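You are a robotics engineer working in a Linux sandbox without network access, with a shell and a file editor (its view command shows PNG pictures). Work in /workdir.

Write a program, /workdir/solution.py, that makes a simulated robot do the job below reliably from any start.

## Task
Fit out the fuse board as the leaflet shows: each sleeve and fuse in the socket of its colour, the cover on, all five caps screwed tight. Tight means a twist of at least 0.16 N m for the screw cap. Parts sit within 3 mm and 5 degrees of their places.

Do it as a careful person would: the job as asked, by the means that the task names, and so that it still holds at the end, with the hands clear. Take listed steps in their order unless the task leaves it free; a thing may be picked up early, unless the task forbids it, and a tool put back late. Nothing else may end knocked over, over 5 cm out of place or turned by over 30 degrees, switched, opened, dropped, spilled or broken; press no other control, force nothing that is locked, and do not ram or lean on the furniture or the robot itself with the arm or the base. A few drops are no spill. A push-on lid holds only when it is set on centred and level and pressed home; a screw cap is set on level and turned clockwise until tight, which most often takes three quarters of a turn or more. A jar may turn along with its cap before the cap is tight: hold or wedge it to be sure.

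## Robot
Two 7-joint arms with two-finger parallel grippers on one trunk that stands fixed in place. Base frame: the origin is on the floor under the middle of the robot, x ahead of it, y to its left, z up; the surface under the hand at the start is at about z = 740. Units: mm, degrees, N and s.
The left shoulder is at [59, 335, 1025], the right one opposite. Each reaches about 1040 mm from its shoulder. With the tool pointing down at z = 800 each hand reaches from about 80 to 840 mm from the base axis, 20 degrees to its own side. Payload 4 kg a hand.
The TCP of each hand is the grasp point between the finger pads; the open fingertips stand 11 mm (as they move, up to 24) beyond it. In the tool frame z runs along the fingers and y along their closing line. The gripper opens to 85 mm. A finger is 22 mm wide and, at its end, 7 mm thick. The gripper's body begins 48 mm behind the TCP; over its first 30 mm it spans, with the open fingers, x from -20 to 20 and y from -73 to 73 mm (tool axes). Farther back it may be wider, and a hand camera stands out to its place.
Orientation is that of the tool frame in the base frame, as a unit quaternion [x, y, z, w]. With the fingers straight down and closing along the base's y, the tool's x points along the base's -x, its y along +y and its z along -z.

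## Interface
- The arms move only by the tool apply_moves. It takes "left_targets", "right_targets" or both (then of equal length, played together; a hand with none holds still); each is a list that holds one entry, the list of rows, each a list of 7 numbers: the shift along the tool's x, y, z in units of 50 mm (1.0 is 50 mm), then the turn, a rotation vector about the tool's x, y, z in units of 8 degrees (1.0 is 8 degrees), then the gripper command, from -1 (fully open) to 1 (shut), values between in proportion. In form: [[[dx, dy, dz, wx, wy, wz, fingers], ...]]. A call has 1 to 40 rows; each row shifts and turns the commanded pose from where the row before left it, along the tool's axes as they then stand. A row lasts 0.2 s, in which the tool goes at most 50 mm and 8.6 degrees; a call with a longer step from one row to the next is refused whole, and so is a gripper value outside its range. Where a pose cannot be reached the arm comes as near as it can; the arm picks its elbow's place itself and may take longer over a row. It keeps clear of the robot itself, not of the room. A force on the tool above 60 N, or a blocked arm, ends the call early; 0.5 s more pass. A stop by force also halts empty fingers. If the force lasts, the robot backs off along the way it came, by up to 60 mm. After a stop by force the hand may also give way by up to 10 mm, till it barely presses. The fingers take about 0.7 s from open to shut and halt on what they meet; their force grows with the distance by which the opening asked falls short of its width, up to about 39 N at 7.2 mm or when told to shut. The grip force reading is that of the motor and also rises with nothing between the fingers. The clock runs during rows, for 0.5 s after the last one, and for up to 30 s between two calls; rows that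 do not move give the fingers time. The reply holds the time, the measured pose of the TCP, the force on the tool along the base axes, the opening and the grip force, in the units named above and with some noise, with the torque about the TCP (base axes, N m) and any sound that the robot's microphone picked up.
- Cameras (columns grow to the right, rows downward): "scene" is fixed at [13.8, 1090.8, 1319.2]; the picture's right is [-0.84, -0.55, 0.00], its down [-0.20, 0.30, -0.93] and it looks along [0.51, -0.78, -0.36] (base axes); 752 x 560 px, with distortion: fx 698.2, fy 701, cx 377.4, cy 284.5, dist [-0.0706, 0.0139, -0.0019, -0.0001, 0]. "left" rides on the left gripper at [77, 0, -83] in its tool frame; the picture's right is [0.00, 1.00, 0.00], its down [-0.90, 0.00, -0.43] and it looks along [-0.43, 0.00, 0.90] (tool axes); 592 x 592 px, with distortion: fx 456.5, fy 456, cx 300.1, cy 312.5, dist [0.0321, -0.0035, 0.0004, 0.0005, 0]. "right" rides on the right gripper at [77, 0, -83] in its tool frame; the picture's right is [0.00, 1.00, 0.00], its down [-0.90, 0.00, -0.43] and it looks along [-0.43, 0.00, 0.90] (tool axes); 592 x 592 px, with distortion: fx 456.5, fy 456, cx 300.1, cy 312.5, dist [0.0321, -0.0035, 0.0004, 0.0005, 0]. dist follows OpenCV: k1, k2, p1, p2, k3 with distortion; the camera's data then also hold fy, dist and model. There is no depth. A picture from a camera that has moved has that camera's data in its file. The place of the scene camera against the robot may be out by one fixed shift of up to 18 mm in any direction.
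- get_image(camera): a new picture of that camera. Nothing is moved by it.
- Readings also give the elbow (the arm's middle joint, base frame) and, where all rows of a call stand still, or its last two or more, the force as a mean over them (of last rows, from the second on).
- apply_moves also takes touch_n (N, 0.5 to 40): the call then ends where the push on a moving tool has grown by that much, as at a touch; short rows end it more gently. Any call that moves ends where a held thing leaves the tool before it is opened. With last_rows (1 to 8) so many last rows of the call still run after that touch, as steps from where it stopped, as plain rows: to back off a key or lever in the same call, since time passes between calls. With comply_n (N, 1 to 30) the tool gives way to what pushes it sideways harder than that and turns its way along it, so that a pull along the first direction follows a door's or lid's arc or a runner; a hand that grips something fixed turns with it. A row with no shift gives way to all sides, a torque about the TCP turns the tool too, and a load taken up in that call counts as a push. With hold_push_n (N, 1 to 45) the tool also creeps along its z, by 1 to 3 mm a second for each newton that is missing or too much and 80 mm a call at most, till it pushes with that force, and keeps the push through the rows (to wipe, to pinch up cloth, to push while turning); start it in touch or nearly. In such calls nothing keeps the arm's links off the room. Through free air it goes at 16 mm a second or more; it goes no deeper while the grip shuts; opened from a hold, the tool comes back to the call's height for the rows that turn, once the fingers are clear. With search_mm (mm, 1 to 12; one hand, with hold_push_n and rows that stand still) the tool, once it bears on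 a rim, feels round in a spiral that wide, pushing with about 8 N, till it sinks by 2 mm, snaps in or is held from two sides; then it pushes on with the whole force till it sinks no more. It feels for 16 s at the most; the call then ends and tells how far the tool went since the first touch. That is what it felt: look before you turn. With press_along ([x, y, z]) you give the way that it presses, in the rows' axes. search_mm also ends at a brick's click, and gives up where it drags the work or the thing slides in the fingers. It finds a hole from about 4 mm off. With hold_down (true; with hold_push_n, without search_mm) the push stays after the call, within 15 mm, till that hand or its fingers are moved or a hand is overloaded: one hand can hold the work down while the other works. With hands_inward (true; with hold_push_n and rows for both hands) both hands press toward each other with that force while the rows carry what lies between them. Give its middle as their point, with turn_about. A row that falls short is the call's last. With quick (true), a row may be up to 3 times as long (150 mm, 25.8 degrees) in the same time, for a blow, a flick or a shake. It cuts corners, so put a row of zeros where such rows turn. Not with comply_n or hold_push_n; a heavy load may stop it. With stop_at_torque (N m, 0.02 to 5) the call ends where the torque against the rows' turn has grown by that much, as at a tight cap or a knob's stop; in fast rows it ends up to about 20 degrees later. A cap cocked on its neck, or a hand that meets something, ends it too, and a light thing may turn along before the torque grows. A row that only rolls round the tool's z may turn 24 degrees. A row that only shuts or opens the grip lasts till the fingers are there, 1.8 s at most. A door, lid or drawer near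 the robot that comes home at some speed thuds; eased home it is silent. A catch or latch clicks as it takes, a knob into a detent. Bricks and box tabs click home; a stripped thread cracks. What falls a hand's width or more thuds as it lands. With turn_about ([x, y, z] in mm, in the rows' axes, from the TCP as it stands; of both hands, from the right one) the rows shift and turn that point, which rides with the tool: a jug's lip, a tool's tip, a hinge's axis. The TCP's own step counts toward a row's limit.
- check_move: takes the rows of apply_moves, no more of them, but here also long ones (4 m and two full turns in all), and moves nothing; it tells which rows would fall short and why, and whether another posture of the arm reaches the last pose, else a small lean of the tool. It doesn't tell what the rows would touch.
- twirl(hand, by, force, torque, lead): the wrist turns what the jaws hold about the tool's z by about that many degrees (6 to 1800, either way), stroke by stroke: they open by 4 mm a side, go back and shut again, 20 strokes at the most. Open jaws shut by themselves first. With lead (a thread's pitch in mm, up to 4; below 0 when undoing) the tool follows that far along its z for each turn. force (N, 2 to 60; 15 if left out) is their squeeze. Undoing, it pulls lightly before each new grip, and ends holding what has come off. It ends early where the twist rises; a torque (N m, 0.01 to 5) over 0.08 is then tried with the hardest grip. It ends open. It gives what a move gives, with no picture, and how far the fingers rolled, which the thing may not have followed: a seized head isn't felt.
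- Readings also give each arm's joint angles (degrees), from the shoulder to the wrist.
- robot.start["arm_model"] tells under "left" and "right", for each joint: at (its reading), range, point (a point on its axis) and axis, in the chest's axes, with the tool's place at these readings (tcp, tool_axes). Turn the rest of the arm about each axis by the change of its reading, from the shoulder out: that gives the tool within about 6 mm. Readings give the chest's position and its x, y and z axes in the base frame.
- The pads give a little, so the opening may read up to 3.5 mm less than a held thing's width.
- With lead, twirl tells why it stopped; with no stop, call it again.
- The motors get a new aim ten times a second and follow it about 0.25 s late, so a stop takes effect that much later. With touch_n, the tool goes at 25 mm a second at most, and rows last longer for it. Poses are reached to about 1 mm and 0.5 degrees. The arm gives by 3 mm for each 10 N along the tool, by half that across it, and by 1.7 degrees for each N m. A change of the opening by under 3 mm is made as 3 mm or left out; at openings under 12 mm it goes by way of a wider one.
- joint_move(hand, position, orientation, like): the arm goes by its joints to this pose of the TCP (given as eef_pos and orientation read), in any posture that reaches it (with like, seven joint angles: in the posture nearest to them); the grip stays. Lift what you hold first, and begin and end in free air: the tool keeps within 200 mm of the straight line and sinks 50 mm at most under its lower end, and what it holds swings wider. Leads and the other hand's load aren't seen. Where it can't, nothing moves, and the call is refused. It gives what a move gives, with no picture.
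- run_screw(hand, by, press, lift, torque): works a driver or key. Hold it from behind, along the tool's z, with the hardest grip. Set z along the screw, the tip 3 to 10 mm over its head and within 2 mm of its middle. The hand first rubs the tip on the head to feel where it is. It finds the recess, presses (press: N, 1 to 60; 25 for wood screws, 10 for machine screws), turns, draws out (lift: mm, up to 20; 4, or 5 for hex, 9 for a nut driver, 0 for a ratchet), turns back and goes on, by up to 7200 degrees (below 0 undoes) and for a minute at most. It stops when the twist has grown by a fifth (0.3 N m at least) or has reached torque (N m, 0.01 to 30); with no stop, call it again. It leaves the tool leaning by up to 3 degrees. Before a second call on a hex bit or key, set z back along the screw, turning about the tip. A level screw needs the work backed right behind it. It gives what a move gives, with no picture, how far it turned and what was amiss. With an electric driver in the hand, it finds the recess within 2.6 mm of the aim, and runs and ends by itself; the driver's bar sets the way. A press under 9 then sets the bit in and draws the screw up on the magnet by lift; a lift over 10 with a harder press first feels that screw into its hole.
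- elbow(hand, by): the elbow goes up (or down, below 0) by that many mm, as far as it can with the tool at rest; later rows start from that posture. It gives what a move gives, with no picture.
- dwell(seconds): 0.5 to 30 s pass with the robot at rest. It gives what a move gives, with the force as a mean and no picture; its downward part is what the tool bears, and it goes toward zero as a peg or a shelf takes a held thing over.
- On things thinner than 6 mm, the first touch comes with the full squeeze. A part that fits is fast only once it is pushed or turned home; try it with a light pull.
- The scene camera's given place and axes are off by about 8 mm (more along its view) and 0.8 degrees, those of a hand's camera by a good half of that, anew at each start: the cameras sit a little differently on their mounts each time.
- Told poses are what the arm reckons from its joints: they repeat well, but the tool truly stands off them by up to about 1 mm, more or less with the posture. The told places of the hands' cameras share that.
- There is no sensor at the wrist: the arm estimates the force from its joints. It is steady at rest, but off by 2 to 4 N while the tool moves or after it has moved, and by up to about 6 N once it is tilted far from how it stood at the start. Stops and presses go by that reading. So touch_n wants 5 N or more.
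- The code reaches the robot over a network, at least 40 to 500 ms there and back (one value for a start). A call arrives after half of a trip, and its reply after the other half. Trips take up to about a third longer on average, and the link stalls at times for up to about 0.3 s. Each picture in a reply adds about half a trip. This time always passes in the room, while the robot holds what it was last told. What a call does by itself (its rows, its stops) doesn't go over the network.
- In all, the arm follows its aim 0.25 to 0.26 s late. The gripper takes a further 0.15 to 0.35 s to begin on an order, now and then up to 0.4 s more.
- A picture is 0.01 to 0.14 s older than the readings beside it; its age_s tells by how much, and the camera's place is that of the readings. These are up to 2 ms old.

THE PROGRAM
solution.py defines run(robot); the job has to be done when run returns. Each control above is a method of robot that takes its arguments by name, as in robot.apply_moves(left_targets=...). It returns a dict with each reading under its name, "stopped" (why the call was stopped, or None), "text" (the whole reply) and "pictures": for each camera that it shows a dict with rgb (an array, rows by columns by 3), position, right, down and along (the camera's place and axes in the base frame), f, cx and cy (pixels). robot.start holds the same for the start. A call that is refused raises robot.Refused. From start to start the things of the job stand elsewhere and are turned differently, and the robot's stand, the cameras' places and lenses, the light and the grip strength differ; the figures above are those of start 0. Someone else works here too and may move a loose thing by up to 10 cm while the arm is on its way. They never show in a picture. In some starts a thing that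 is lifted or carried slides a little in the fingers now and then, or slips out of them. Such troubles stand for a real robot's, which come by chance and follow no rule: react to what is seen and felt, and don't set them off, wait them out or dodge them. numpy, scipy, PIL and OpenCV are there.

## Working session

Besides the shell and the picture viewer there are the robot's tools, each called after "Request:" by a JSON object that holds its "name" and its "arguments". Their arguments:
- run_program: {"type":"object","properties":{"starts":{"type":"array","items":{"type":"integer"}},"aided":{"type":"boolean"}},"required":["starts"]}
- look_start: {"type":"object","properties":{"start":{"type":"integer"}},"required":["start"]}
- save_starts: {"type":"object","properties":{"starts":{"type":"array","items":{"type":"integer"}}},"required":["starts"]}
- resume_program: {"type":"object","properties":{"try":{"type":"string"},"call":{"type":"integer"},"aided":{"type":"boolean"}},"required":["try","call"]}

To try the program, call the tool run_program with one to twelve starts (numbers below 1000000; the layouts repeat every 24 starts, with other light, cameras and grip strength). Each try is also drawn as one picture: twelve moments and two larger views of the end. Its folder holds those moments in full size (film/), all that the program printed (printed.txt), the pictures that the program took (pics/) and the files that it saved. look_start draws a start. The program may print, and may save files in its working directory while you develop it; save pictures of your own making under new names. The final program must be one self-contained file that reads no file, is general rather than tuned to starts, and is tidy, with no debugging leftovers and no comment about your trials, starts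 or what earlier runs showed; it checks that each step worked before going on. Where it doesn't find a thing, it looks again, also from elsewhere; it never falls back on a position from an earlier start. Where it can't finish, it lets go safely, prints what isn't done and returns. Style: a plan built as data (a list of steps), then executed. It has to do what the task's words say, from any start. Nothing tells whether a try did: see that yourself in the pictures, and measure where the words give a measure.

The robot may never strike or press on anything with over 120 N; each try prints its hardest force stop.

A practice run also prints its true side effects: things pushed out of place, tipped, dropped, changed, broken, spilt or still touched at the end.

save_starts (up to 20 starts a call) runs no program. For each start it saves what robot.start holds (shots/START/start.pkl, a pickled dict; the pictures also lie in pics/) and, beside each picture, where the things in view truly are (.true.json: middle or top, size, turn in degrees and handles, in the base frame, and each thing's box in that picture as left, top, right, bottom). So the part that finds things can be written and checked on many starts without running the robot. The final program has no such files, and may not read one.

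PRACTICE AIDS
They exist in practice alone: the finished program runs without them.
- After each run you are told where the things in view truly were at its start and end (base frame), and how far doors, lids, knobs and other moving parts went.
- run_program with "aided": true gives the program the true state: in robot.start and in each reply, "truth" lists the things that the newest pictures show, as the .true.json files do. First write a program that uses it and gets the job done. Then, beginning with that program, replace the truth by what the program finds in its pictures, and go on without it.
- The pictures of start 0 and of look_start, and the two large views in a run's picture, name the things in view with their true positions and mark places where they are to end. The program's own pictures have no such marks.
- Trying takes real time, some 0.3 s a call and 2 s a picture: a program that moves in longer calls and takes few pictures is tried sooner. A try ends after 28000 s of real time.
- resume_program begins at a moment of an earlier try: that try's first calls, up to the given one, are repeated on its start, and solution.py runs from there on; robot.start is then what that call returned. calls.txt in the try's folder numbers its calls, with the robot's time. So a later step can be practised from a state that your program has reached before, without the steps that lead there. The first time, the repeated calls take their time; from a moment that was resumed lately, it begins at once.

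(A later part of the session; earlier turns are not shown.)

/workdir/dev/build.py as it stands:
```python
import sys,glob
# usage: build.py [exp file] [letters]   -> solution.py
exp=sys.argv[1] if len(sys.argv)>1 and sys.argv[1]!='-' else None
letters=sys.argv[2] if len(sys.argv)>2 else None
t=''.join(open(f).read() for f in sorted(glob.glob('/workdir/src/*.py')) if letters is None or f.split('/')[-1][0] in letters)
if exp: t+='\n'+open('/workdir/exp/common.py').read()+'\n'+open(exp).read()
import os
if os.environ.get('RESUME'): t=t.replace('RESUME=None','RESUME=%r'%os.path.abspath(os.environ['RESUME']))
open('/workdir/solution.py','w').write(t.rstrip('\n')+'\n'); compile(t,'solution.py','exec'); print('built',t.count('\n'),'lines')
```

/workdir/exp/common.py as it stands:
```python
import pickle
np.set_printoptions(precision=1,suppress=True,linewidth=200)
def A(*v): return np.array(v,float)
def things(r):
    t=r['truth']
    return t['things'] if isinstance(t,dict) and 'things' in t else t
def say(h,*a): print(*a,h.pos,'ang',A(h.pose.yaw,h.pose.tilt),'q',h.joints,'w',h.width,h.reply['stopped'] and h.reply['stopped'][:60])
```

```bash
cd /workdir; python dev/an.py 038 170 40
```

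```text
== 038_start118 takes 18 stages 2 surveys 6 rolls  |  471  1051 cpu 95 real 512 mem 329 DONE
   ( 184   423 take green fuse l [550.4 441.4 765. ] yaw 0 tilt 0 open 34 w 20.4 hold [-0.4  0.  24.7] lag [-0.3 -)
 186   427 INJECTED slip green fuse row 6 of 16 far 149
 186   427 >>> Trying again: the held thing left the tool.
 190   435   height None  err [  56.9 -118.2   35. ] tilt 90
 217   488   found green fuse [590.4 360.5 750.5] [ 0.5 -0.9  0. ] 
   ( 227   518 take green fuse l [590.8 358.8 750.5] yaw -61 tilt -25 open 34 w 20.8 hold [-10.    0.   26.6] lag )
 229   521 INJECTED slip green fuse row 5 of 16 far 68
 229   521 >>> Trying again: the held thing left the tool.
 233   531   height None  err [ 151.9 -416.2   35. ] tilt 90
 258   574   found green fuse [494.8 657.4 750.5] [0.9 0.4 0. ] 
   ( 266   596 take green fuse l [495.4 657.9 750.5] yaw 19 tilt -12 open 34 w 20.8 hold [-10.1  -0.   20.5] lag [)
 268   600 INJECTED slip green fuse row 6 of 26 far 349
 268   600 >>> Trying again: the held thing left the tool.
 272   607   height None  err [  79.9 -360.2   35. ] tilt 90
 298   657   found green fuse [568.2 601.6 750.5] [-1.  -0.1  0. ] 
   ( 307   686 take green fuse l [566.2 602.  750.5] yaw -173 tilt -35 open 34 w 20.8 hold [-8.6  0.  28.8] lag [-)
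 309   689 INJECTED slip green fuse row 5 of 29 far 333
 309   689 >>> Trying again: the held thing left the tool.
 313   697   height None  err [  36.9 -290.2   35. ] tilt 90
 340   749   found green fuse [611.3 532.9 750.5] [-1.   0.2  0. ] 
 344   769   MOVED  rack [759.7 436.5 751. ] [755.5 439.1 751. ]
 344   769   MOVED red fuse [896.2 438.1 765. ] [887.8 440.4 765. ]
 349   778 take green fuse l [609.1 533.  750.5] yaw 170 tilt -35 open 34 w 20.4 hold [-8.9  0.  28.7] lag [ 0.1 -0.  -0.2] err [-1.9  2.  -0.5] tilt 90
 351   784   held  d [0. 0. 0.] ang 0.0 same was err [-1.8 -1.1  1.6] tilt 4
 356   797   STOP apply_moves stopped in row 3 (left hand): it sank and bears again, or is held from two sides; the commanded pose is now the measured one
 356   797   SEARCH ["left joints allow a turn about the tool's z of: [350.0, -190.0]", 'the left tool went since the first touch: [0.2, -3.3, -15.0]', 'stopped in row 3 
 362   810   MOVED red fuse [887.8 440.4 765. ] [895.8 437.9 765. ]
   ( 401   892 take blue fuse l [633.  496.9 765. ] yaw 0 tilt 12 open 34 w 20.8 hold [-2.4 -0.  25.1] lag [-0.1  )
 403   897 INJECTED slip blue fuse row 6 of 26 far 357
 403   897 >>> Trying again: the held thing left the tool.
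 407   905   height None  err [   0.1 -329.2   35. ] tilt 90
 435   956   MOVED  rack [755.5 439.1 751. ] [759.7 436.9 751. ]
 435   956   found blue fuse [648.3 392.7 750.5] [ 0.3 -1.   0. ] 
== 038_start119 takes 17 stages 1 surveys 6 rolls  |  455  1088 cpu 93 real 521 mem 339 DONE
   ( 169   419 take green fuse l [476.2 127.5 765. ] yaw 0 tilt 0 open 34 w 20.7 hold [-0.1  0.  24.9] lag [-0.  -)
 171   424 INJECTED slip green fuse row 7 of 11 far 35
 171   424 >>> Trying again: the held thing left the tool.
 175   432   height None  err [290.  -81.6  35. ] tilt 90
 201   485   found green fuse [308.  220.3 750.5] [0.3 0.9 0. ] 
   ( 208   507 take green fuse r [308.3 219.9 750.5] yaw 72 tilt -12 open 34 w 20.7 hold [-10.3   0.   20.7] lag [)
 210   511 INJECTED slip green fuse row 7 of 20 far 195
 210   511 >>> Trying again: the held thing left the tool.
 216   528   height None  err [ 146.  -110.6   35. ] tilt 90
 241   576   found green fuse [452.9 249.8 750.5] [-0.8 -0.6  0. ] 
   ( 249   600 take green fuse l [452.  249.1 750.5] yaw -140 tilt -25 open 28 w 20.7 hold [-10.2   0.   26.5] lag)
 251   604 INJECTED slip green fuse row 3 of 21 far 161
 251   604 >>> Trying again: the held thing left the tool.
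 255   615   height None  err [198.  -58.6  35. ] tilt 90
 256   619   JOINTS left [ 22.4  45.2  22.8  74.4 -17.8  64.  -72.6] foreseen [-13.5   9.5  13.3 102.9 -18.   46.4  36.1] got [-29.5  10.   -5.7 102.3 -12.6  45.6  31.2]
 280   662   found green fuse [399.4 197.5 750.5] [0.7 0.7 0. ] 
   ( 289   691 take green fuse l [399.4 197.5 750.5] yaw 46 tilt -12 open 34 w 20.7 hold [-10.9  -0.   20.7] lag [)
 291   695 INJECTED slip green fuse row 4 of 17 far 164
 291   695 >>> Trying again: the held thing left the tool.
 295   702   height None  err [189.  -47.6  35. ] tilt 90
 321   755   found green fuse [408.4 186.5 750.5] [0.7 0.7 0. ] 
   ( 381   902 take blue fuse l [777.2 176.  765. ] yaw 345 tilt 25 open 34 w 20.7 hold [-4.2  0.  23.8] lag [ 0.1)
 383   907 INJECTED slip blue fuse row 8 of 19 far 169
 383   907 >>> Trying again: the held thing left the tool.
 388   920   height None  err [-102.  -126.6   35. ] tilt 90
 415   977   found blue fuse [700.2  86.3 750.5] [-0.6 -0.8  0. ] 
   ( 423  1002 take blue fuse l [699.7  85.7 750.5] yaw -129 tilt -12 open 34 w 20.3 hold [-10.2   0.   19.9] lag )
 425  1009   held SLID d [-0.9  0.   5. ] ang 1.6  was err [-3.1 -0.1  0.6] tilt 2
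 432  1022   STOP apply_moves stopped in row 3 (left hand): it sank and bears again, or is held from two sides; the commanded pose is now the measured one
 432  1022   SEARCH ["left joints allow a turn about the tool's z of: [150.0, -210.0]", 'the left tool went since the first touch: [0.7, 1.8, -14.9]', 'stopped in row 3 (
== 038_start120 takes 15 stages 3 surveys 3 rolls  |  371   902 cpu 86 real 428 mem 333 DONE
   ( 137   348 take yellow sleeve l [898.2 310.9 749.5] yaw 0 tilt 37 open 34 w 21.4 hold [-4.6 -0.  26.7] lag [ 0)
 155   394 >>> Trying again: the fingers did not get a proper hold of the sleeve.
 159   401   MOVED yellow sleeve [470.1  -0.6 749.5] [533.  -41.1 749.5]
   ( 254   611 take blue fuse r [442.6  80.5 765. ] yaw 0 tilt 12 open 34 w 20.7 hold [-2.3  0.  25.6] lag [ 0.2 -)
 256   616 INJECTED slip blue fuse row 13 of 18 far 57
 256   616 >>> Trying again: the held thing left the tool.
 260   626   height None  err [ 57.7 -18.8  25. ] tilt 90
 289   687 survey; lost: ['blue fuse']
 316   746   found blue fuse [589.5 -69.8 760.7] [ 0.2 -1.   0. ] 
== 038_start121 takes 18 stages 2 surveys 7 rolls  |  499  1153 cpu 119 real 578 mem 340 DONE
   ( 171   392 take red fuse l [634.7 343.7 765. ] yaw 0 tilt 0 open 34 w 20.8 hold [-0.2  0.  25.7] lag [-0.1 -0.)
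 173   396 INJECTED slip red fuse row 5 of 15 far 157
 173   396 >>> Trying again: the held thing left the tool.
 177   404   height None  err [  -2.3 -145.4   35. ] tilt 90
 203   454   found red fuse [599.4 276.5 750.5] [ 0. -1.  0.] 
   ( 229   524 take grey fuse l [733.1 600.9 765. ] yaw 15 tilt 25 open 34 w 20.8 hold [-4.3  0.  24.1] lag [ 0.4 )
 231   528 INJECTED slip grey fuse row 6 of 32 far 469
 231   528 >>> Trying again: the held thing left the tool.
 235   537   height None  err [ -89.4 -483.4   35. ] tilt 90
 260   582   found grey fuse [687.5 554.8 750.5] [-0.2 -1.   0. ] 
   ( 268   607 take grey fuse l [686.7 554.9 750.5] yaw -103 tilt -25 open 34 w 20.8 hold [-9.6 -0.  26.7] lag [ 0)
 270   611 INJECTED slip grey fuse row 4 of 29 far 443
 270   611 >>> Trying again: the held thing left the tool.
 274   619   height None  err [ -68.4 -479.4   35. ] tilt 90
 300   669   found grey fuse [665.  550.3 750.5] [-0.1 -1.   0. ] 
   ( 309   702 take grey fuse l [665.  550.1 750.5] yaw -95 tilt -25 open 34 w 20.8 hold [-9.8 -0.  26.8] lag [ 0.)
 311   706 INJECTED slip grey fuse row 4 of 28 far 433
 311   706 >>> Trying again: the held thing left the tool.
 315   714   height None  err [ -58.4 -353.4   35. ] tilt 90
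 341   764   found grey fuse [655.7 422.7 750.5] [0. 1. 0.] 
   ( 366   834 take grey fuse r [429.8  -0.3 750.5] yaw 0 tilt -12 open 34 w 20.4 hold [-10.    0.   20.3] lag [ 0)
 368   842 INJECTED slip grey fuse row 15 of 17 far 0
 368   842 >>> Trying again: the held thing left the tool.
 374   860   height None  err [ -1.4 -26.4   1. ] tilt 90
 399   904   found grey fuse [597.9  98.3 784.1] [ 1.  -0.2 -0. ] ASKEW
   ( 407   934 take grey fuse l [597.9  98.3 784.1] yaw 256 tilt 0 open 63 w 50.0 hold [-0.1 -0.  14.9] lag [0.2 0)
 418   961   LOST grey fuse [430.    0.  750.5]
 445  1014   found grey fuse [429.7  -3.6 750.5] [1. 0. 0.] 
   ( 452  1041 take grey fuse r [429.7  -3.6 750.5] yaw 2 tilt -12 open 34 w 20.8 hold [-10.6  -0.   21.2] lag [-0)
 453  1046   JOINTS right [ 55.7  55.5  36.4  83.1 -38.9  65.8  -6.6] foreseen [103.3  94.3  74.4 103.4 -59.7  -2.6 -37.9] got [ 96.2  80.5  56.2 103.1 -79.7 -23.   -6.3]
== 038_start122 takes 19 stages 3 surveys 6 rolls  |  502  1243 cpu 103 real 588 mem 335 DONE
   ( 190   492 take green fuse l [603.5 342.3 765. ] yaw 0 tilt 12 open 34 w 20.9 hold [-2.3  0.  24.9] lag [0.  0)
 192   496 INJECTED slip green fuse row 6 of 20 far 225
 192   496 >>> Trying again: the held thing left the tool.
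 196   504   height None  err [  -4.7 -218.4   35. ] tilt 90
 222   559   found green fuse [603.4 261.3 750.5] [ 0. -1.  0.] 
   ( 249   632 take red fuse l [633.1 180.8 765. ] yaw 0 tilt 12 open 34 w 20.9 hold [-2.1  0.  25.3] lag [ 0.3 -0)
 251   637 INJECTED slip red fuse row 8 of 15 far 92
 251   637 >>> Trying again: the held thing left the tool.
 256   650   height None  err [ -14.6 -129.4   35. ] tilt 90
 283   708   found red fuse [613.8 110.3 750.5] [-0.  1.  0.] 
   ( 292   740 take red fuse l [613.4 111.7 750.5] yaw 89 tilt -35 open 34 w 20.9 hold [-9.5  0.  28.9] lag [ 0.  )
 294   744 INJECTED slip red fuse row 3 of 21 far 150
 294   744 >>> Trying again: the held thing left the tool.
 299   757   height None  err [ -22.6 -219.4   35. ] tilt 90
 326   814   found red fuse [621.2 201.4 750.5] [-0.1 -1.   0. ] 
   ( 335   845 take red fuse l [620.8 200.3 750.5] yaw -98 tilt -12 open 34 w 20.9 hold [-9.8 -0.  20.9] lag [ 0.1)
 337   849 INJECTED slip red fuse row 3 of 24 far 203
 337   849 >>> Trying again: the held thing left the tool.
 342   862   height None  err [ -18.6 -225.4   35. ] tilt 90
 369   920   found red fuse [618.  208.6 750.5] [-0.1 -1.   0. ] 
   ( 378   951 take red fuse l [617.7 207.  750.5] yaw -95 tilt -12 open 34 w 20.9 hold [-10.7  -0.   21. ] lag [-)
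 380   955 INJECTED slip red fuse row 4 of 23 far 196
 380   955 >>> Trying again: the held thing left the tool.
 385   968   height None  err [ -11.6 -216.4   35. ] tilt 90
 411  1020   found red fuse [610.5 199.  750.5] [ 0.1 -1.   0. ] 
   ( 472  1177 take yellow fuse l [793.8 340.3 750.5] yaw -2 tilt 25 open 34 w 20.4 hold [-9.9 -0.  17.4] lag [0.1)
 474  1184   held SLID d [-0.5  0.  -0.4] ang 4.5  was err [ 0.  -0.4  1.1] tilt 87
 476  1187   held SLID d [-1.1  0.   5.4] ang 0.4  was err [-0.9 -0.4  1.9] tilt 82
 478  1189   held  d [0. 0. 0.] ang 0.0 same was err [ 1.1 -0.5 -3.9] tilt 83
heights {'sleeve': '-1.5..1.0', 'cover': '0.0..0.0', 'fuse': '-1.0..1.5'}
lower off {'sleeve': '[-0.6 -0.5 -3.2]..[ 0.5  0.5 -0.4]', 'cover': '[ 0.  -0.5 -2.4]..[ 0.8  0.2 -2. ]', 'fuse': '[-0.6 -3.6 -4.4]..[ 1.1  0.8 -1.2]'}
```

View /workdir/runs/038_start122/film.png

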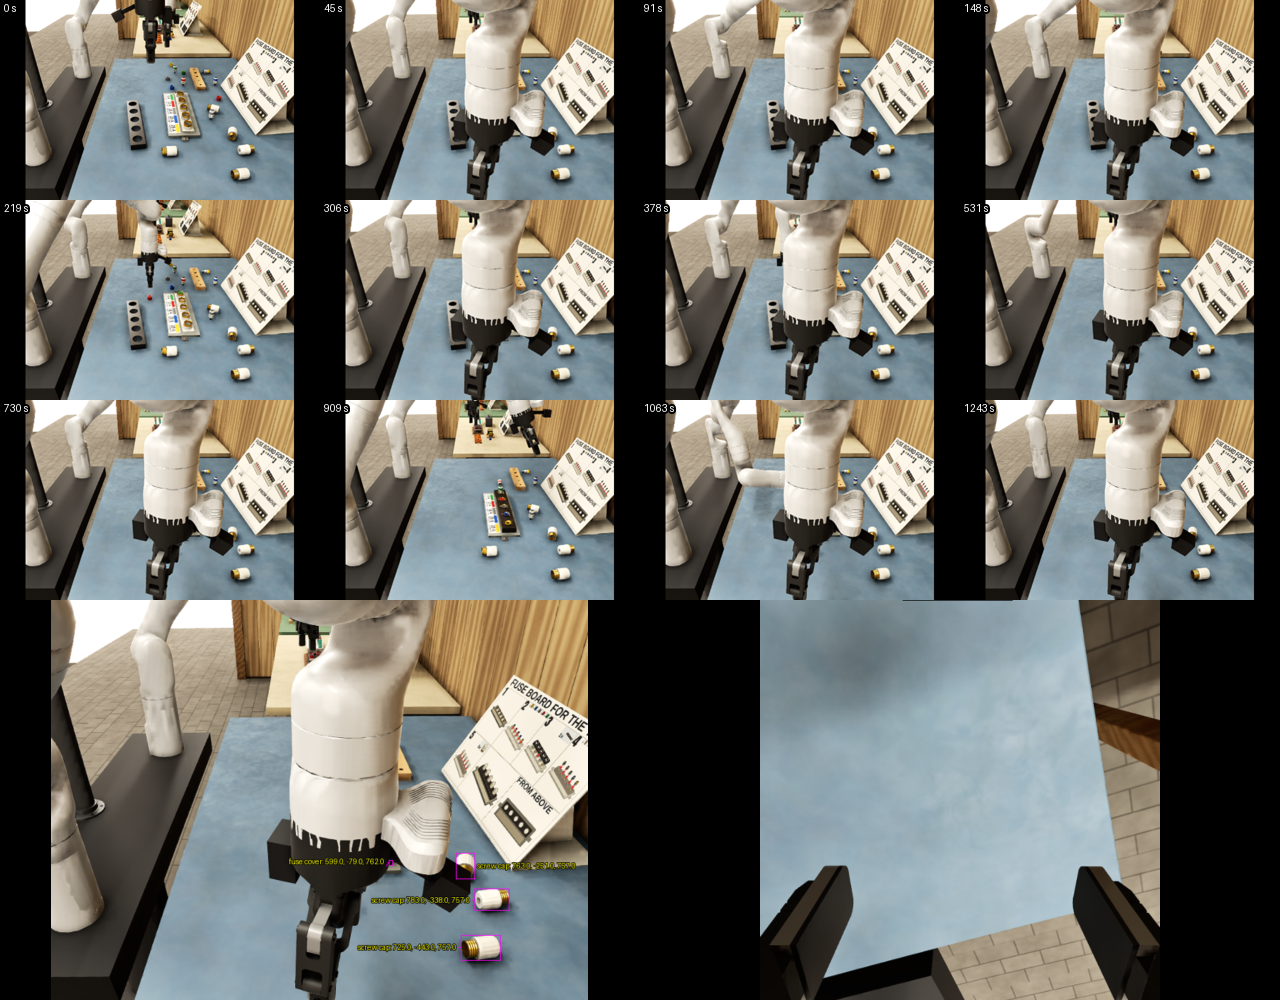

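```bash
cd /workdir && grep -n "green fuse\|height" runs/038_start122/log.txt | sed -n 6,14p | cut -c1-160; python dev/build.py exp/log.py
```

```text
31: 182   470   height 0.0  err [-0.5 -0.4  0.2] tilt 0
32: 190   492 take green fuse l [603.5 342.3 765. ] yaw 0 tilt 12 open 34 w 20.9 hold [-2.3  0.  24.9] lag [0.  0.  0.1] err [0.5 1.3 0. ] tilt 0
33: 192   496 INJECTED slip green fuse row 6 of 20 far 225
36: 196   504   height None  err [  -4.7 -218.4   35. ] tilt 90
37: 222   559   found green fuse [603.4 261.3 750.5] [ 0. -1.  0.] 
39: 230   583 take green fuse l [603.3 260.2 750.5] yaw -89 tilt -25 open 34 w 20.9 hold [-4.9  0.  23.6] lag [-0.1  0.1  0.8] err [ 0.3  1.2 -0.5] tilt 90
42: 242   614   height -1.0  err [ 0.3 -0.4  0. ] tilt 0
47: 256   650   height None  err [ -14.6 -129.4   35. ] tilt 90
54: 299   757   height None  err [ -22.6 -219.4   35. ] tilt 90
built 1861 lines
```

Request:
{"name": "run_program", "arguments": {"starts": [123,124,125,126,127,128,129]}}

```text
start 123: the program ran to its end; ended at 1667 s after 549 calls; force stops 0; side effects: none; picture: runs/039_start123/film.png
truly, at the start (base frame, mm): fuse cover middle [707.0, -92.0, 752.0], turned -91.0 degrees; green gauge sleeve middle [777.0, 158.0, 749.0], turned -48.0 degrees; six amp fuse middle [463.0, 129.0, 765.0], turned -124.0 degrees; red gauge sleeve middle [430.0, -37.0, 749.0], turned 132.0 degrees; ten amp fuse middle [382.0, 75.0, 765.0], turned -114.0 degrees; grey gauge sleeve middle [846.0, 279.0, 749.0], turned 116.0 degrees; sixteen amp fuse middle [512.0, 378.0, 765.0], turned -165.0 degrees; blue gauge sleeve middle [408.0, 254.0, 749.0], turned 147.0 degrees; twenty amp fuse middle [832.0, 230.0, 765.0], turned 90.0 degrees; yellow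 gauge sleeve middle [704.0, 456.0, 749.0], turned 157.0 degrees; twenty-five amp fuse middle [603.0, 168.0, 765.0], turned 32.0 degrees; screw cap middle [862.0, -488.0, 757.0], turned -105.0 degrees; screw cap middle [607.0, -355.0, 757.0], turned -151.0 degrees; screw cap middle [839.0, -415.0, 757.0], turned -51.0 degrees; screw cap middle [431.0, -222.0, 757.0], turned 97.0 degrees; screw cap middle [697.0, -511.0, 757.0], turned -149.0 degrees
truly, at the end (base frame, mm): fuse cover middle [598.0, -80.0, 762.0], turned -90.0 degrees; six amp fuse middle [599.0, 41.0, 786.0], turned -123.0 degrees; ten amp fuse middle [598.0, -19.0, 786.0], turned -114.0 degrees; sixteen amp fuse middle [598.0, -80.0, 786.0], turned 104.0 degrees; blue gauge sleeve middle [598.0, -140.0, 766.0], turned 143.0 degrees; yellow gauge sleeve middle [598.0, -200.0, 766.0], turned 144.0 degrees; twenty-five amp fuse middle [599.0, -200.0, 786.0], turned 33.0 degrees; screw cap middle [598.0, -140.0, 792.0], turned -39.0 degrees; screw cap middle [598.0, -20.0, 792.0], turned -46.0 degrees; screw cap middle [598.0, -80.0, 792.0], turned 14.0 degrees; screw cap middle [598.0, 40.0, 792.0], turned 161.0 degrees; screw cap middle [598.0, -200.0, 792.0], turned 61.0 degrees
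Trying again: the right arm did not get there: stopped in row 9 (right hand): the held thing left the tool; the commanded pose is now the measured one.
Trying again: the cap does not sit in its place.
The fuse board is fitted out.

start 124: the program ran to its end; ended at 1384 s after 436 calls; force stops 0; side effects: none; picture: runs/039_start124/film.png
truly, at the start (base frame, mm): fuse cover middle [748.0, 31.0, 752.0], turned -93.0 degrees; green gauge sleeve middle [768.0, 311.0, 749.0], turned -137.0 degrees; six amp fuse middle [652.0, -33.0, 765.0], turned 40.0 degrees; red gauge sleeve middle [478.0, 287.0, 749.0], turned -109.0 degrees; ten amp fuse middle [579.0, 315.0, 765.0], turned -97.0 degrees; grey gauge sleeve middle [613.0, 381.0, 749.0], turned 71.0 degrees; sixteen amp fuse middle [610.0, 464.0, 765.0], turned 43.0 degrees; blue gauge sleeve middle [613.0, 247.0, 749.0], turned 48.0 degrees; twenty amp fuse middle [468.0, 233.0, 765.0], turned -15.0 degrees; yellow gauge sleeve middle [461.0, 343.0, 749.0], turned 168.0 degrees; twenty-five amp fuse middle [776.0, 465.0, 765.0], turned 93.0 degrees; screw cap middle [654.0, -266.0, 757.0], turned 104.0 degrees; screw cap middle [372.0, -149.0, 757.0], turned 12.0 degrees; screw cap middle [396.0, -298.0, 757.0], turned 104.0 degrees; screw cap middle [768.0, -201.0, 757.0], turned 148.0 degrees; screw cap middle [729.0, -367.0, 757.0], turned -147.0 degrees
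truly, at the end (base frame, mm): fuse cover middle [599.0, 20.0, 762.0], turned -90.0 degrees; screw cap middle [598.0, 20.0, 792.0], turned -46.0 degrees; screw cap middle [598.0, 140.0, 792.0], turned 61.0 degrees; screw cap middle [598.0, -40.0, 792.0], turned -110.0 degrees; screw cap middle [598.0, 80.0, 792.0], turned -26.0 degrees; screw cap middle [598.0, -100.0, 792.0], turned 100.0 degrees; fuse holder middle [710.0, 335.0, 751.0], turned -90.0 degrees
Trying again: the right arm did not get there: stopped in row 8 (right hand): the held thing left the tool; the commanded pose is now the measured one.
The fuse board is fitted out.

start 125: the program ran to its end; ended at 1386 s after 432 calls; force stops 0; side effects: none; picture: runs/039_start125/film.png
truly, at the start (base frame, mm): fuse cover middle [700.0, -101.0, 752.0], turned -86.0 degrees; green gauge sleeve middle [635.0, 174.0, 749.0], turned 149.0 degrees; six amp fuse middle [582.0, 189.0, 765.0], turned 70.0 degrees; red gauge sleeve middle [820.0, 243.0, 749.0], turned -87.0 degrees; ten amp fuse middle [650.0, 362.0, 765.0], turned 98.0 degrees; grey gauge sleeve middle [418.0, -26.0, 749.0], turned -72.0 degrees; sixteen amp fuse middle [776.0, 64.0, 765.0], turned 72.0 degrees; blue gauge sleeve middle [445.0, 160.0, 749.0], turned -168.0 degrees; twenty amp fuse middle [767.0, -200.0, 765.0], turned 44.0 degrees; yellow gauge sleeve middle [485.0, 229.0, 749.0], turned -21.0 degrees; twenty-five amp fuse middle [491.0, 181.0, 765.0], turned 85.0 degrees; screw cap middle [597.0, -356.0, 757.0], turned -65.0 degrees; screw cap middle [483.0, -228.0, 757.0], turned 82.0 degrees; screw cap middle [450.0, -311.0, 757.0], turned -31.0 degrees; screw cap middle [436.0, -116.0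, 757.0], turned 39.0 degrees; screw cap middle [567.0, -448.0, 757.0], turned 0.0 degrees
truly, at the end (base frame, mm): fuse cover middle [598.0, -80.0, 762.0], turned -90.0 degrees; six amp fuse middle [598.0, 40.0, 786.0], turned 70.0 degrees; red gauge sleeve middle [598.0, -20.0, 766.0], turned -60.0 degrees; grey gauge sleeve middle [598.0, -80.0, 766.0], turned -72.0 degrees; sixteen amp fuse middle [598.0, -81.0, 786.0], turned 72.0 degrees; blue gauge sleeve middle [598.0, -141.0, 766.0], turned 163.0 degrees; twenty amp fuse middle [598.0, -141.0, 786.0], turned 24.0 degrees; screw cap middle [598.0, -140.0, 792.0], turned -1.0 degrees; screw cap middle [598.0, -20.0, 792.0], turned 47.0 degrees; screw cap middle [598.0, -80.0, 792.0], turned 61.0 degrees; screw cap middle [598.0, 40.0, 792.0], turned -104.0 degrees; screw cap middle [598.0, -200.0, 792.0], turned 60.0 degrees
The fuse board is fitted out.

start 126: the program ran to its end; ended at 1618 s after 469 calls; force stops 0; side effects: none; picture: runs/039_start126/film.png
truly, at the start (base frame, mm): fuse cover middle [710.0, 22.0, 752.0], turned -91.0 degrees; green gauge sleeve middle [926.0, 284.0, 749.0], turned 77.0 degrees; six amp fuse middle [455.0, 132.0, 765.0], turned -129.0 degrees; red gauge sleeve middle [637.0, 437.0, 749.0], turned 28.0 degrees; ten amp fuse middle [766.0, 253.0, 765.0], turned 113.0 degrees; grey gauge sleeve middle [774.0, 4.0, 749.0], turned 159.0 degrees; sixteen amp fuse middle [549.0, 295.0, 765.0], turned -100.0 degrees; blue gauge sleeve middle [599.0, 301.0, 749.0], turned -66.0 degrees; twenty amp fuse middle [627.0, 371.0, 765.0], turned -131.0 degrees; yellow gauge sleeve middle [769.0, 354.0, 749.0], turned 101.0 degrees; twenty-five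 amp fuse middle [645.0, 263.0, 765.0], turned 40.0 degrees; screw cap middle [442.0, -164.0, 757.0], turned 59.0 degrees; screw cap middle [701.0, -191.0, 757.0], turned 137.0 degrees; screw cap middle [574.0, -422.0, 757.0], turned 1.0 degrees; screw cap middle [479.0, -239.0, 757.0], turned 101.0 degrees; screw cap middle [601.0, -271.0, 757.0], turned -138.0 degrees
truly, at the end (base frame, mm): fuse cover middle [598.0, 19.0, 762.0], turned -90.0 degrees; screw cap middle [598.0, 140.0, 792.0], turned 4.0 degrees; screw cap middle [598.0, 80.0, 792.0], turned -29.0 degrees; screw cap middle [598.0, -40.0, 792.0], turned 46.0 degrees; screw cap middle [598.0, 20.0, 792.0], turned -120.0 degrees; screw cap middle [598.0, -100.0, 792.0], turned 78.0 degrees; fuse holder middle [710.0, 335.0, 751.0], turned -90.0 degrees
The fuse board is fitted out.

start 127: the program ran to its end; ended at 1356 s after 420 calls; force stops 0; side effects: none; picture: runs/039_start127/film.png
truly, at the start (base frame, mm): fuse cover middle [776.0, 93.0, 752.0], turned 83.0 degrees; green gauge sleeve middle [499.0, 148.0, 749.0], turned -100.0 degrees; six amp fuse middle [410.0, 341.0, 765.0], turned 122.0 degrees; red gauge sleeve middle [824.0, 393.0, 749.0], turned 167.0 degrees; ten amp fuse middle [475.0, 354.0, 765.0], turned 116.0 degrees; grey gauge sleeve middle [781.0, 515.0, 749.0], turned -164.0 degrees; sixteen amp fuse middle [624.0, 368.0, 765.0], turned 62.0 degrees; blue gauge sleeve middle [557.0, 512.0, 749.0], turned -153.0 degrees; twenty amp fuse middle [608.0, 465.0, 765.0], turned 4.0 degrees; yellow gauge sleeve middle [508.0, 470.0, 749.0], turned -161.0 degrees; twenty-five amp fuse middle [680.0, 107.0, 765.0], turned -70.0 degrees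; screw cap middle [458.0, -44.0, 757.0], turned 14.0 degrees; screw cap middle [469.0, 58.0, 757.0], turned -165.0 degrees; screw cap middle [476.0, -154.0, 757.0], turned -87.0 degrees; screw cap middle [592.0, -158.0, 757.0], turned 126.0 degrees; screw cap middle [697.0, -130.0, 757.0], turned -46.0 degrees
truly, at the end (base frame, mm): fuse cover middle [599.0, 120.0, 762.0], turned 90.0 degrees; ten amp fuse middle [598.0, 180.0, 786.0], turned 116.0 degrees; sixteen amp fuse middle [598.0, 120.0, 786.0], turned 62.0 degrees; twenty amp fuse middle [597.0, 60.0, 786.0], turned 5.0 degrees; yellow gauge sleeve middle [598.0, 0.0, 766.0], turned -162.0 degrees; screw cap middle [598.0, 180.0, 792.0], turned 61.0 degrees; screw cap middle [598.0, 240.0, 792.0], turned -60.0 degrees; screw cap middle [598.0, 60.0, 792.0], turned 1.0 degrees; screw cap middle [598.0, 0.0, 792.0], turned 45.0 degrees; screw cap middle [598.0, 120.0, 792.0], turned -16.0 degrees; fuse holder middle [710.0, 435.0, 751.0], turned -90.0 degrees
The fuse board is fitted out.

start 128: the program ran to its end; ended at 1545 s after 479 calls; force stops 0; side effects: none; picture: runs/039_start128/film.png
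truly, at the start (base frame, mm): fuse cover middle [764.0, 85.0, 752.0], turned -75.0 degrees; green gauge sleeve middle [507.0, 475.0, 749.0], turned 86.0 degrees; six amp fuse middle [468.0, 233.0, 765.0], turned -25.0 degrees; red gauge sleeve middle [683.0, 498.0, 749.0], turned -167.0 degrees; ten amp fuse middle [656.0, 339.0, 765.0], turned 37.0 degrees; grey gauge sleeve middle [576.0, 316.0, 749.0], turned -36.0 degrees; sixteen amp fuse middle [502.0, 178.0, 765.0], turned 161.0 degrees; blue gauge sleeve middle [927.0, 391.0, 749.0], turned -9.0 degrees; twenty amp fuse middle [837.0, 329.0, 765.0], turned 34.0 degrees; yellow gauge sleeve middle [412.0, 232.0, 749.0], turned -160.0 degrees; twenty-five amp fuse middle [908.0, 457.0, 765.0], turned 1.0 degrees; screw cap middle [516.0, 27.0, 757.0], turned -180.0 degrees; screw cap middle [612.0, -321.0, 757.0], turned -87.0 degrees; screw cap middle [759.0, -160.0, 757.0], turned -7.0 degrees; screw cap middle [622.0, -228.0, 757.0], turned -54.0 degrees; screw cap middle [623.0, -150.0, 757.0], turned -79.0 degrees
truly, at the end (base frame, mm): fuse cover middle [648.0, 69.0, 762.0], turned -90.0 degrees; sixteen amp fuse middle [648.0, 70.0, 786.0], turned 161.0 degrees; twenty amp fuse middle [648.0, 10.0, 786.0], turned 34.0 degrees; yellow gauge sleeve middle [647.0, -50.0, 766.0], turned -158.0 degrees; twenty-five amp fuse middle [647.0, -50.0, 786.0], turned 1.0 degrees; screw cap middle [648.0, 190.0, 792.0], turned -60.0 degrees; screw cap middle [648.0, -50.0, 792.0], turned 61.0 degrees; screw cap middle [648.0, 70.0, 792.0], turned 13.0 degrees; screw cap middle [648.0, 10.0, 792.0], turned 0.0 degrees; screw cap middle [648.0, 130.0, 792.0], turned 17.0 degrees; fuse holder middle [760.0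, 385.0, 751.0], turned -90.0 degrees
Trying again: the left arm did not get there: stopped in row 4 (left hand): the held thing left the tool; the commanded pose is now the measured one.
The fuse board is fitted out.

start 129: the program ran to its end; ended at 1466 s after 478 calls; force stops 0; side effects: none; picture: runs/039_start129/film.png
truly, at the start (base frame, mm): fuse cover middle [702.0, 119.0, 752.0], turned -90.0 degrees; green gauge sleeve middle [776.0, 275.0, 749.0], turned 125.0 degrees; six amp fuse middle [768.0, 231.0, 765.0], turned 94.0 degrees; red gauge sleeve middle [767.0, 319.0, 749.0], turned -1.0 degrees; ten amp fuse middle [581.0, 342.0, 765.0], turned -119.0 degrees; grey gauge sleeve middle [474.0, 185.0, 749.0], turned -107.0 degrees; sixteen amp fuse middle [792.0, 15.0, 765.0], turned 106.0 degrees; blue gauge sleeve middle [434.0, 464.0, 749.0], turned -143.0 degrees; twenty amp fuse middle [420.0, 163.0, 765.0], turned -6.0 degrees; yellow gauge sleeve middle [597.0, 421.0, 749.0], turned -99.0 degrees; twenty-five amp fuse middle [437.0, 413.0, 765.0], turned -148.0 degrees; screw cap middle [720.0, -220.0, 757.0], turned -21.0 degrees; screw cap middle [470.0, -209.0, 757.0], turned -38.0 degrees; screw cap middle [750.0, -93.0, 757.0], turned -113.0 degrees; screw cap middle [584.0, -245.0, 757.0], turned 106.0 degrees; screw cap middle [689.0, -327.0, 757.0], turned -110.0 degrees
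truly, at the end (base frame, mm): fuse cover middle [598.0, 120.0, 762.0], turned -90.0 degrees; six amp fuse middle [597.0, 241.0, 786.0], turned 95.0 degrees; ten amp fuse middle [598.0, 180.0, 786.0], turned -119.0 degrees; sixteen amp fuse middle [598.0, 120.0, 786.0], turned 106.0 degrees; twenty amp fuse middle [598.0, 61.0, 786.0], turned -7.0 degrees; yellow gauge sleeve middle [598.0, 1.0, 766.0], turned -103.0 degrees; twenty-five amp fuse middle [598.0, 0.0, 786.0], turned 122.0 degrees; screw cap middle [598.0, 120.0, 792.0], turned -13.0 degrees; screw cap middle [598.0, 180.0, 792.0], turned 0.0 degrees; screw cap middle [598.0, 240.0, 792.0], turned 16.0 degrees; screw cap middle [598.0, 60.0, 792.0], turned -109.0 degrees; screw cap middle [598.0, 0.0, 792.0], turned 76.0 degrees; fuse holder middle [710.0, 435.0, 751.0], turned -90.0 degrees
The fuse board is fitted out.
```

```bash
cd /workdir; python dev/an.py 039 190 30; grep -h "twirl" runs/039_*/log.txt | cut -c1-260 | head -12
```

```text
== 039_start123 takes 22 stages 5 surveys 3 rolls 900! 2 871 872 872 871 |  549  1667 cpu 121 real 831 mem 340 DONE
   ( 103   268 take grey sleeve l [845.1 278.3 749.5] yaw 345 tilt 37 open 34 w 21.9 hold [-4.2 -0.  26. ] lag [0.)
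 104   277   JOINTS left [ -4.4  60.6  -8.6  72.7 -15.2  12.   31.3] foreseen [104.2  61.2  71.4 111.  -45.6  30.6 -33.6] got [ 93.4  47.2  47.7 110.9   6.4  22.2 -80.6]
   ( 189   475 take  cover r [706.4 -91.9 752. ] yaw 89 tilt 12 open 67 w 54.0 hold [-0.1 -0.  16.1] lag [-0.1 -0.)
 190   477   STOP apply_moves stopped in row 9 (right hand): the held thing left the tool; the commanded pose is now the measured one
 190   477 >>> Trying again: the right arm did not get there: stopped in row 9 (right hand): the held thing left the tool; the commanded pose is now the measured one.
 194   483   height None  
 221   536   found  cover [684.8 -80.3 752. ] [-0.  1.  0.] 
   ( 318   774 take yellow fuse r [602.  167.8 765. ] yaw 45 tilt 25 open 34 w 20.8 hold [-4.7  0.  23.8] lag [ 0.)
 331   807   LOST  cap [ 430.2 -223.1  757. ]
 359   864   found  cap [ 447.9 -165.5  757. ] [-0.6  0.8  0. ] 
   ( 367   889 take  cap r [ 446.9 -165.   757. ] yaw 128 tilt -35 open 47 w 34.3 hold [-7.  -0.  16.9] lag [ 0.2 )
 369   895   held SLID d [ 0.9  0.  -3. ] ang 0.6  was 
 379   913   height None  
 379   913 >>> Trying again: the cap does not sit in its place.
 384   928   height 3.0  
   ( 438  1201 take  cap r [ 837.4 -414.6  757. ] yaw -7 tilt 37 open 47 w 34.3 hold [-5.7 -0.   7.2] lag [0.4 0. )
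 446  1220   JOINTS right [ 88.7  52.2  40.5 121.5 -35.1  -3.8 -30.3] foreseen [ 95.9  46.8  52.1 121.1 -33.3   6.2 -28.4] got [ 94.3  45.5  49.4 121.3 -13.9   5.  -47.2]
   ( 455  1243 take  cap l [430.1  -2.4 757. ] yaw 0 tilt -12 open 47 w 33.2 hold [-7.6 -0.  14.7] lag [ 0.1  0.5 )
 456  1249   JOINTS left [ 36.6  51.2   0.1  82.3  -8.7  56.5 -31.5] foreseen [103.   93.3  76.9 102.   -5.   -0.  -91.1] got [ 99.   83.3  64.1 101.9 -85.2 -14.6  -2.8]
== 039_start124 takes 17 stages 0 surveys 2 rolls 910! 22 900! 2 860 870 872 |  436  1384 cpu 83 real 707 mem 322 DONE
   ( 316   907 take  cap r [ 654.7 -265.3  757. ] yaw 329 tilt 50 open 47 w 34.6 hold [ 5.2 -0.  18. ] lag [-0.2  )
 337  1037   JOINTS left [ 31.3  48.7  21.1  64.8 -16.9  69.1 -85.7] foreseen [102.9  59.9  45.6  94.3  34.    2.7 -89.9] got [  86.7   52.5   17.    93.8   91.9   22.  -134.3]
   ( 373  1182 take  cap r [ 729.3 -366.   757. ] yaw -102 tilt -35 open 47 w 34.6 hold [-6.2 -0.  16.6] lag [-0.1)
 374  1184   STOP apply_moves stopped in row 8 (right hand): the held thing left the tool; the commanded pose is now the measured one
 374  1184 >>> Trying again: the right arm did not get there: stopped in row 8 (right hand): the held thing left the tool; the commanded pose is now the measured one.
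 380  1192   height None  
 409  1247   found  cap [ 697.3 -317.2  757. ] [ 0.3 -1.   0. ] 
== 039_start125 takes 18 stages 2 surveys 1 rolls 900! 1 862 872 882 872 |  432  1386 cpu 93 real 731 mem 287 DONE
   ( 102   270 take grey sleeve r [418.2 -26.4 749.5] yaw 0 tilt 0 open 34 w 20.8 hold [-0.6 -0.  27.6] lag [-0.5 )
 104   274   held SLID d [ 2.1  0.  -2.2] ang 1.8  was 
 111   301   SEARCH ["right joints allow a turn about the tool's z of: [190.0, -230.0]", 'the right tool went since the first touch: [-0.4, 1.1, -0.1]']
 111   301   lower FAILED yaw 0 tilt -1 at [596.8 -80.3 799.5] off [0.4 1.2 0.6]  
 119   328   SEARCH ["right joints allow a turn about the tool's z of: [190.0, -230.0]", 'the right tool went since the first touch: [1.7, -2.3, 0.1]']
 119   328   lower FAILED yaw 0 tilt -1 at [596.8 -80.3 799.5] off [ 1.8 -1.7  0.7]  
 120   331   OFF right 14 [-0.4 -8.5 -6.3] [-1.1  0.5 -0.2] q [ 43.7  41.2   7.3  89.4  -6.5  52.1 -34.2]
 122   333   held SLID d [ 0.3 -0.   0.2] ang 5.0  was 
== 039_start126 takes 19 stages 3 surveys 2 rolls 872 882 860 862 872 |  469  1618 cpu 102 real 776 mem 339 DONE
   ( 102   303 take grey sleeve l [775.6   4.7 749.5] yaw 345 tilt 37 open 34 w 21.2 hold [-4.7  0.  25.9] lag [-0)
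 103   310   JOINTS left [ 33.7  59.9  12.2  74.4  -5.5  10.1 -10.9] foreseen [ 99.2  53.2  59.  110.9 -20.2  23.4 -56.3] got [ 94.1  48.1  48.6 110.9   5.3  21.9 -80. ]
   ( 134   381 take blue sleeve l [600.1 300.8 749.5] yaw 0 tilt 0 open 34 w 21.6 hold [-0.1 -0.  27. ] lag [-0.2 )
 140   396   lower FAILED yaw 0 tilt -0 at [598.9 -39.9 801.1] off [ 0.3 -0.1  0. ] touch 
 146   406   lower FAILED yaw 0 tilt -0 at [598.9 -39.9 801.1] off [-0.5  0.1  0. ] touch 
   ( 283   746 take yellow fuse l [645.6 263.6 765. ] yaw 0 tilt 12 open 34 w 20.7 hold [-2.7 -0.  24. ] lag [-0.6)
 298   786   MOVED  cap [ 574.2 -422.6  757. ] [ 575.3 -427.5  757. ]
   ( 361  1124 take  cap l [ 481.3 -239.4  757. ] yaw 327 tilt 50 open 47 w 34.3 hold [ 5.1  0.  18.9] lag [ 0.3 -)
 363  1130   held SLID d [ 2.1 -0.  -2.1] ang 0.7  was 
 386  1258   LOST  cap [ 605.3 -271.5  757. ]
 414  1321   found  cap [ 574.2 -422.5  757. ] [0.7 0.7 0. ] 
 414  1321   MOVED  cap [ 578.  -426.6  757. ] [ 601.2 -271.3  757. ]
 414  1321   FLIPPED  cap [0.7 0.7 0. ] 
== 039_start127 takes 19 stages 3 surveys 1 rolls 882 871 871 883 870 |  420  1356 cpu 93 real 702 mem 284 DONE
== 039_start128 takes 19 stages 2 surveys 2 rolls 860 860 900! 2 890! 2 890! 1 |  479  1545 cpu 91 real 755 mem 338 DONE
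   ( 102   269 take blue sleeve l [926.4 392.4 749.5] yaw 0 tilt 37 open 28 w 21.6 hold [-4.4 -0.  26. ] lag [0.1 )
 103   278   JOINTS left [ -2.2  69.7   9.4  49.3 -24.9  25.7  21.8] foreseen [104.4  52.9  63.3 118.9 -55.4  15.8 -10.7] got [  77.2   37.5   18.7  117.8 -110.7  -23.    52.1]
   ( 156   408 take  cover l [764.9  85.9 752. ] yaw 286 tilt 25 open 67 w 54.0 hold [26.9 -0.  32.7] lag [0.1 0.3)
 157   410   STOP apply_moves stopped in row 4 (left hand): the held thing left the tool; the commanded pose is now the measured one
 157   410 >>> Trying again: the left arm did not get there: stopped in row 4 (left hand): the held thing left the tool; the commanded pose is now the measured one.
 161   416   height None  
 187   467   found  cover [763.9  86.4 752. ] [-0.3  1.   0. ] 
== 039_start129 takes 19 stages 3 surveys 3 rolls 872 871 872 872 861 |  478  1466 cpu 99 real 750 mem 337 DONE
   ( 117   290 take blue sleeve l [434.1 464.3 749.5] yaw 60 tilt 0 open 34 w 22.0 hold [ 0.3 -0.  27.1] lag [0.1 )
 129   320   LOST yellow fuse [436.8 413.7 765. ]
 156   371   found yellow fuse [437.  413.6 765. ] [0. 0. 1.] 
   ( 287   662 take  cap r [749.9 -92.2 757. ] yaw 22 tilt 25 open 63 w 50.1 hold [-0.3 -0.  10. ] lag [-0.4  0.4 )
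 297   683   LOST  cap [430.   0. 757.]
 323   731   found  cap [430.7  -9.6 757. ] [1. 0. 0.] 
heights {'sleeve': '-1.5..2.0', 'cover': '0.0..1.0', 'fuse': '-1.0..2.0', 'capT': '-0.5..2.0', 'cap': '-0.5..1.5'}
lower off {'sleeve': '[-0.7 -0.9 -3.4]..[ 0.8  0.5 -0.5]', 'cover': '[-0.2 -0.5 -2.7]..[ 0.4  0.2 -0.5]', 'fuse': '[-0.8 -0.7 -3.8]..[ 1.1  1.  -2.5]', 'cap': '[-0.5 -0.5 -5.1]..[ 1.4  0.9 -1.1]'}
 389  1003   twirl ['fingers rolled: 900.0', 'strokes: 6'] [598.0, 39.6, 820.7]
 400  1044   twirl ['fingers rolled: 2.0', 'strokes: 2', 'stopped: the twist at the wrist rose to the torque asked for'] [598.1, 39.7, 818.2]
 427  1181   twirl ['fingers rolled: 871.0', 'strokes: 7', 'stopped: the twist at the wrist rose to the torque asked for'] [597.2, -20.7, 818.6]
 472  1358   twirl ['fingers rolled: 872.0', 'strokes: 7', 'stopped: the twist at the wrist rose to the torque asked for'] [597.0, -81.5, 818.2]
 518  1533   twirl ['fingers rolled: 872.0', 'strokes: 7', 'stopped: the twist at the wrist rose to the torque asked for'] [597.5, -139.6, 816.5]
 544  1658   twirl ['fingers rolled: 871.0', 'strokes: 7', 'stopped: the twist at the wrist rose to the torque asked for'] [597.2, -200.1, 817.0]
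 253   662   twirl ['fingers rolled: 910.0', 'strokes: 6'] [598.3, 140.6, 818.9]
 264   704   twirl ['fingers rolled: 22.0', 'strokes: 2', 'stopped: the twist at the wrist rose to the torque asked for'] [598.4, 140.4, 817.6]
 293   838   twirl ['fingers rolled: 900.0', 'strokes: 6'] [597.8, 80.7, 818.6]
 304   880   twirl ['fingers rolled: 2.0', 'strokes: 2', 'stopped: the twist at the wrist rose to the torque asked for'] [598.4, 79.6, 816.8]
 332  1018   twirl ['fingers rolled: 860.0', 'strokes: 7', 'stopped: the twist at the wrist rose to the torque asked for'] [598.4, 20.9, 820.1]
 362  1162   twirl ['fingers rolled: 870.0', 'strokes: 7', 'stopped: the twist at the wrist rose to the torque asked for'] [598.1, -39.4, 817.7]
```

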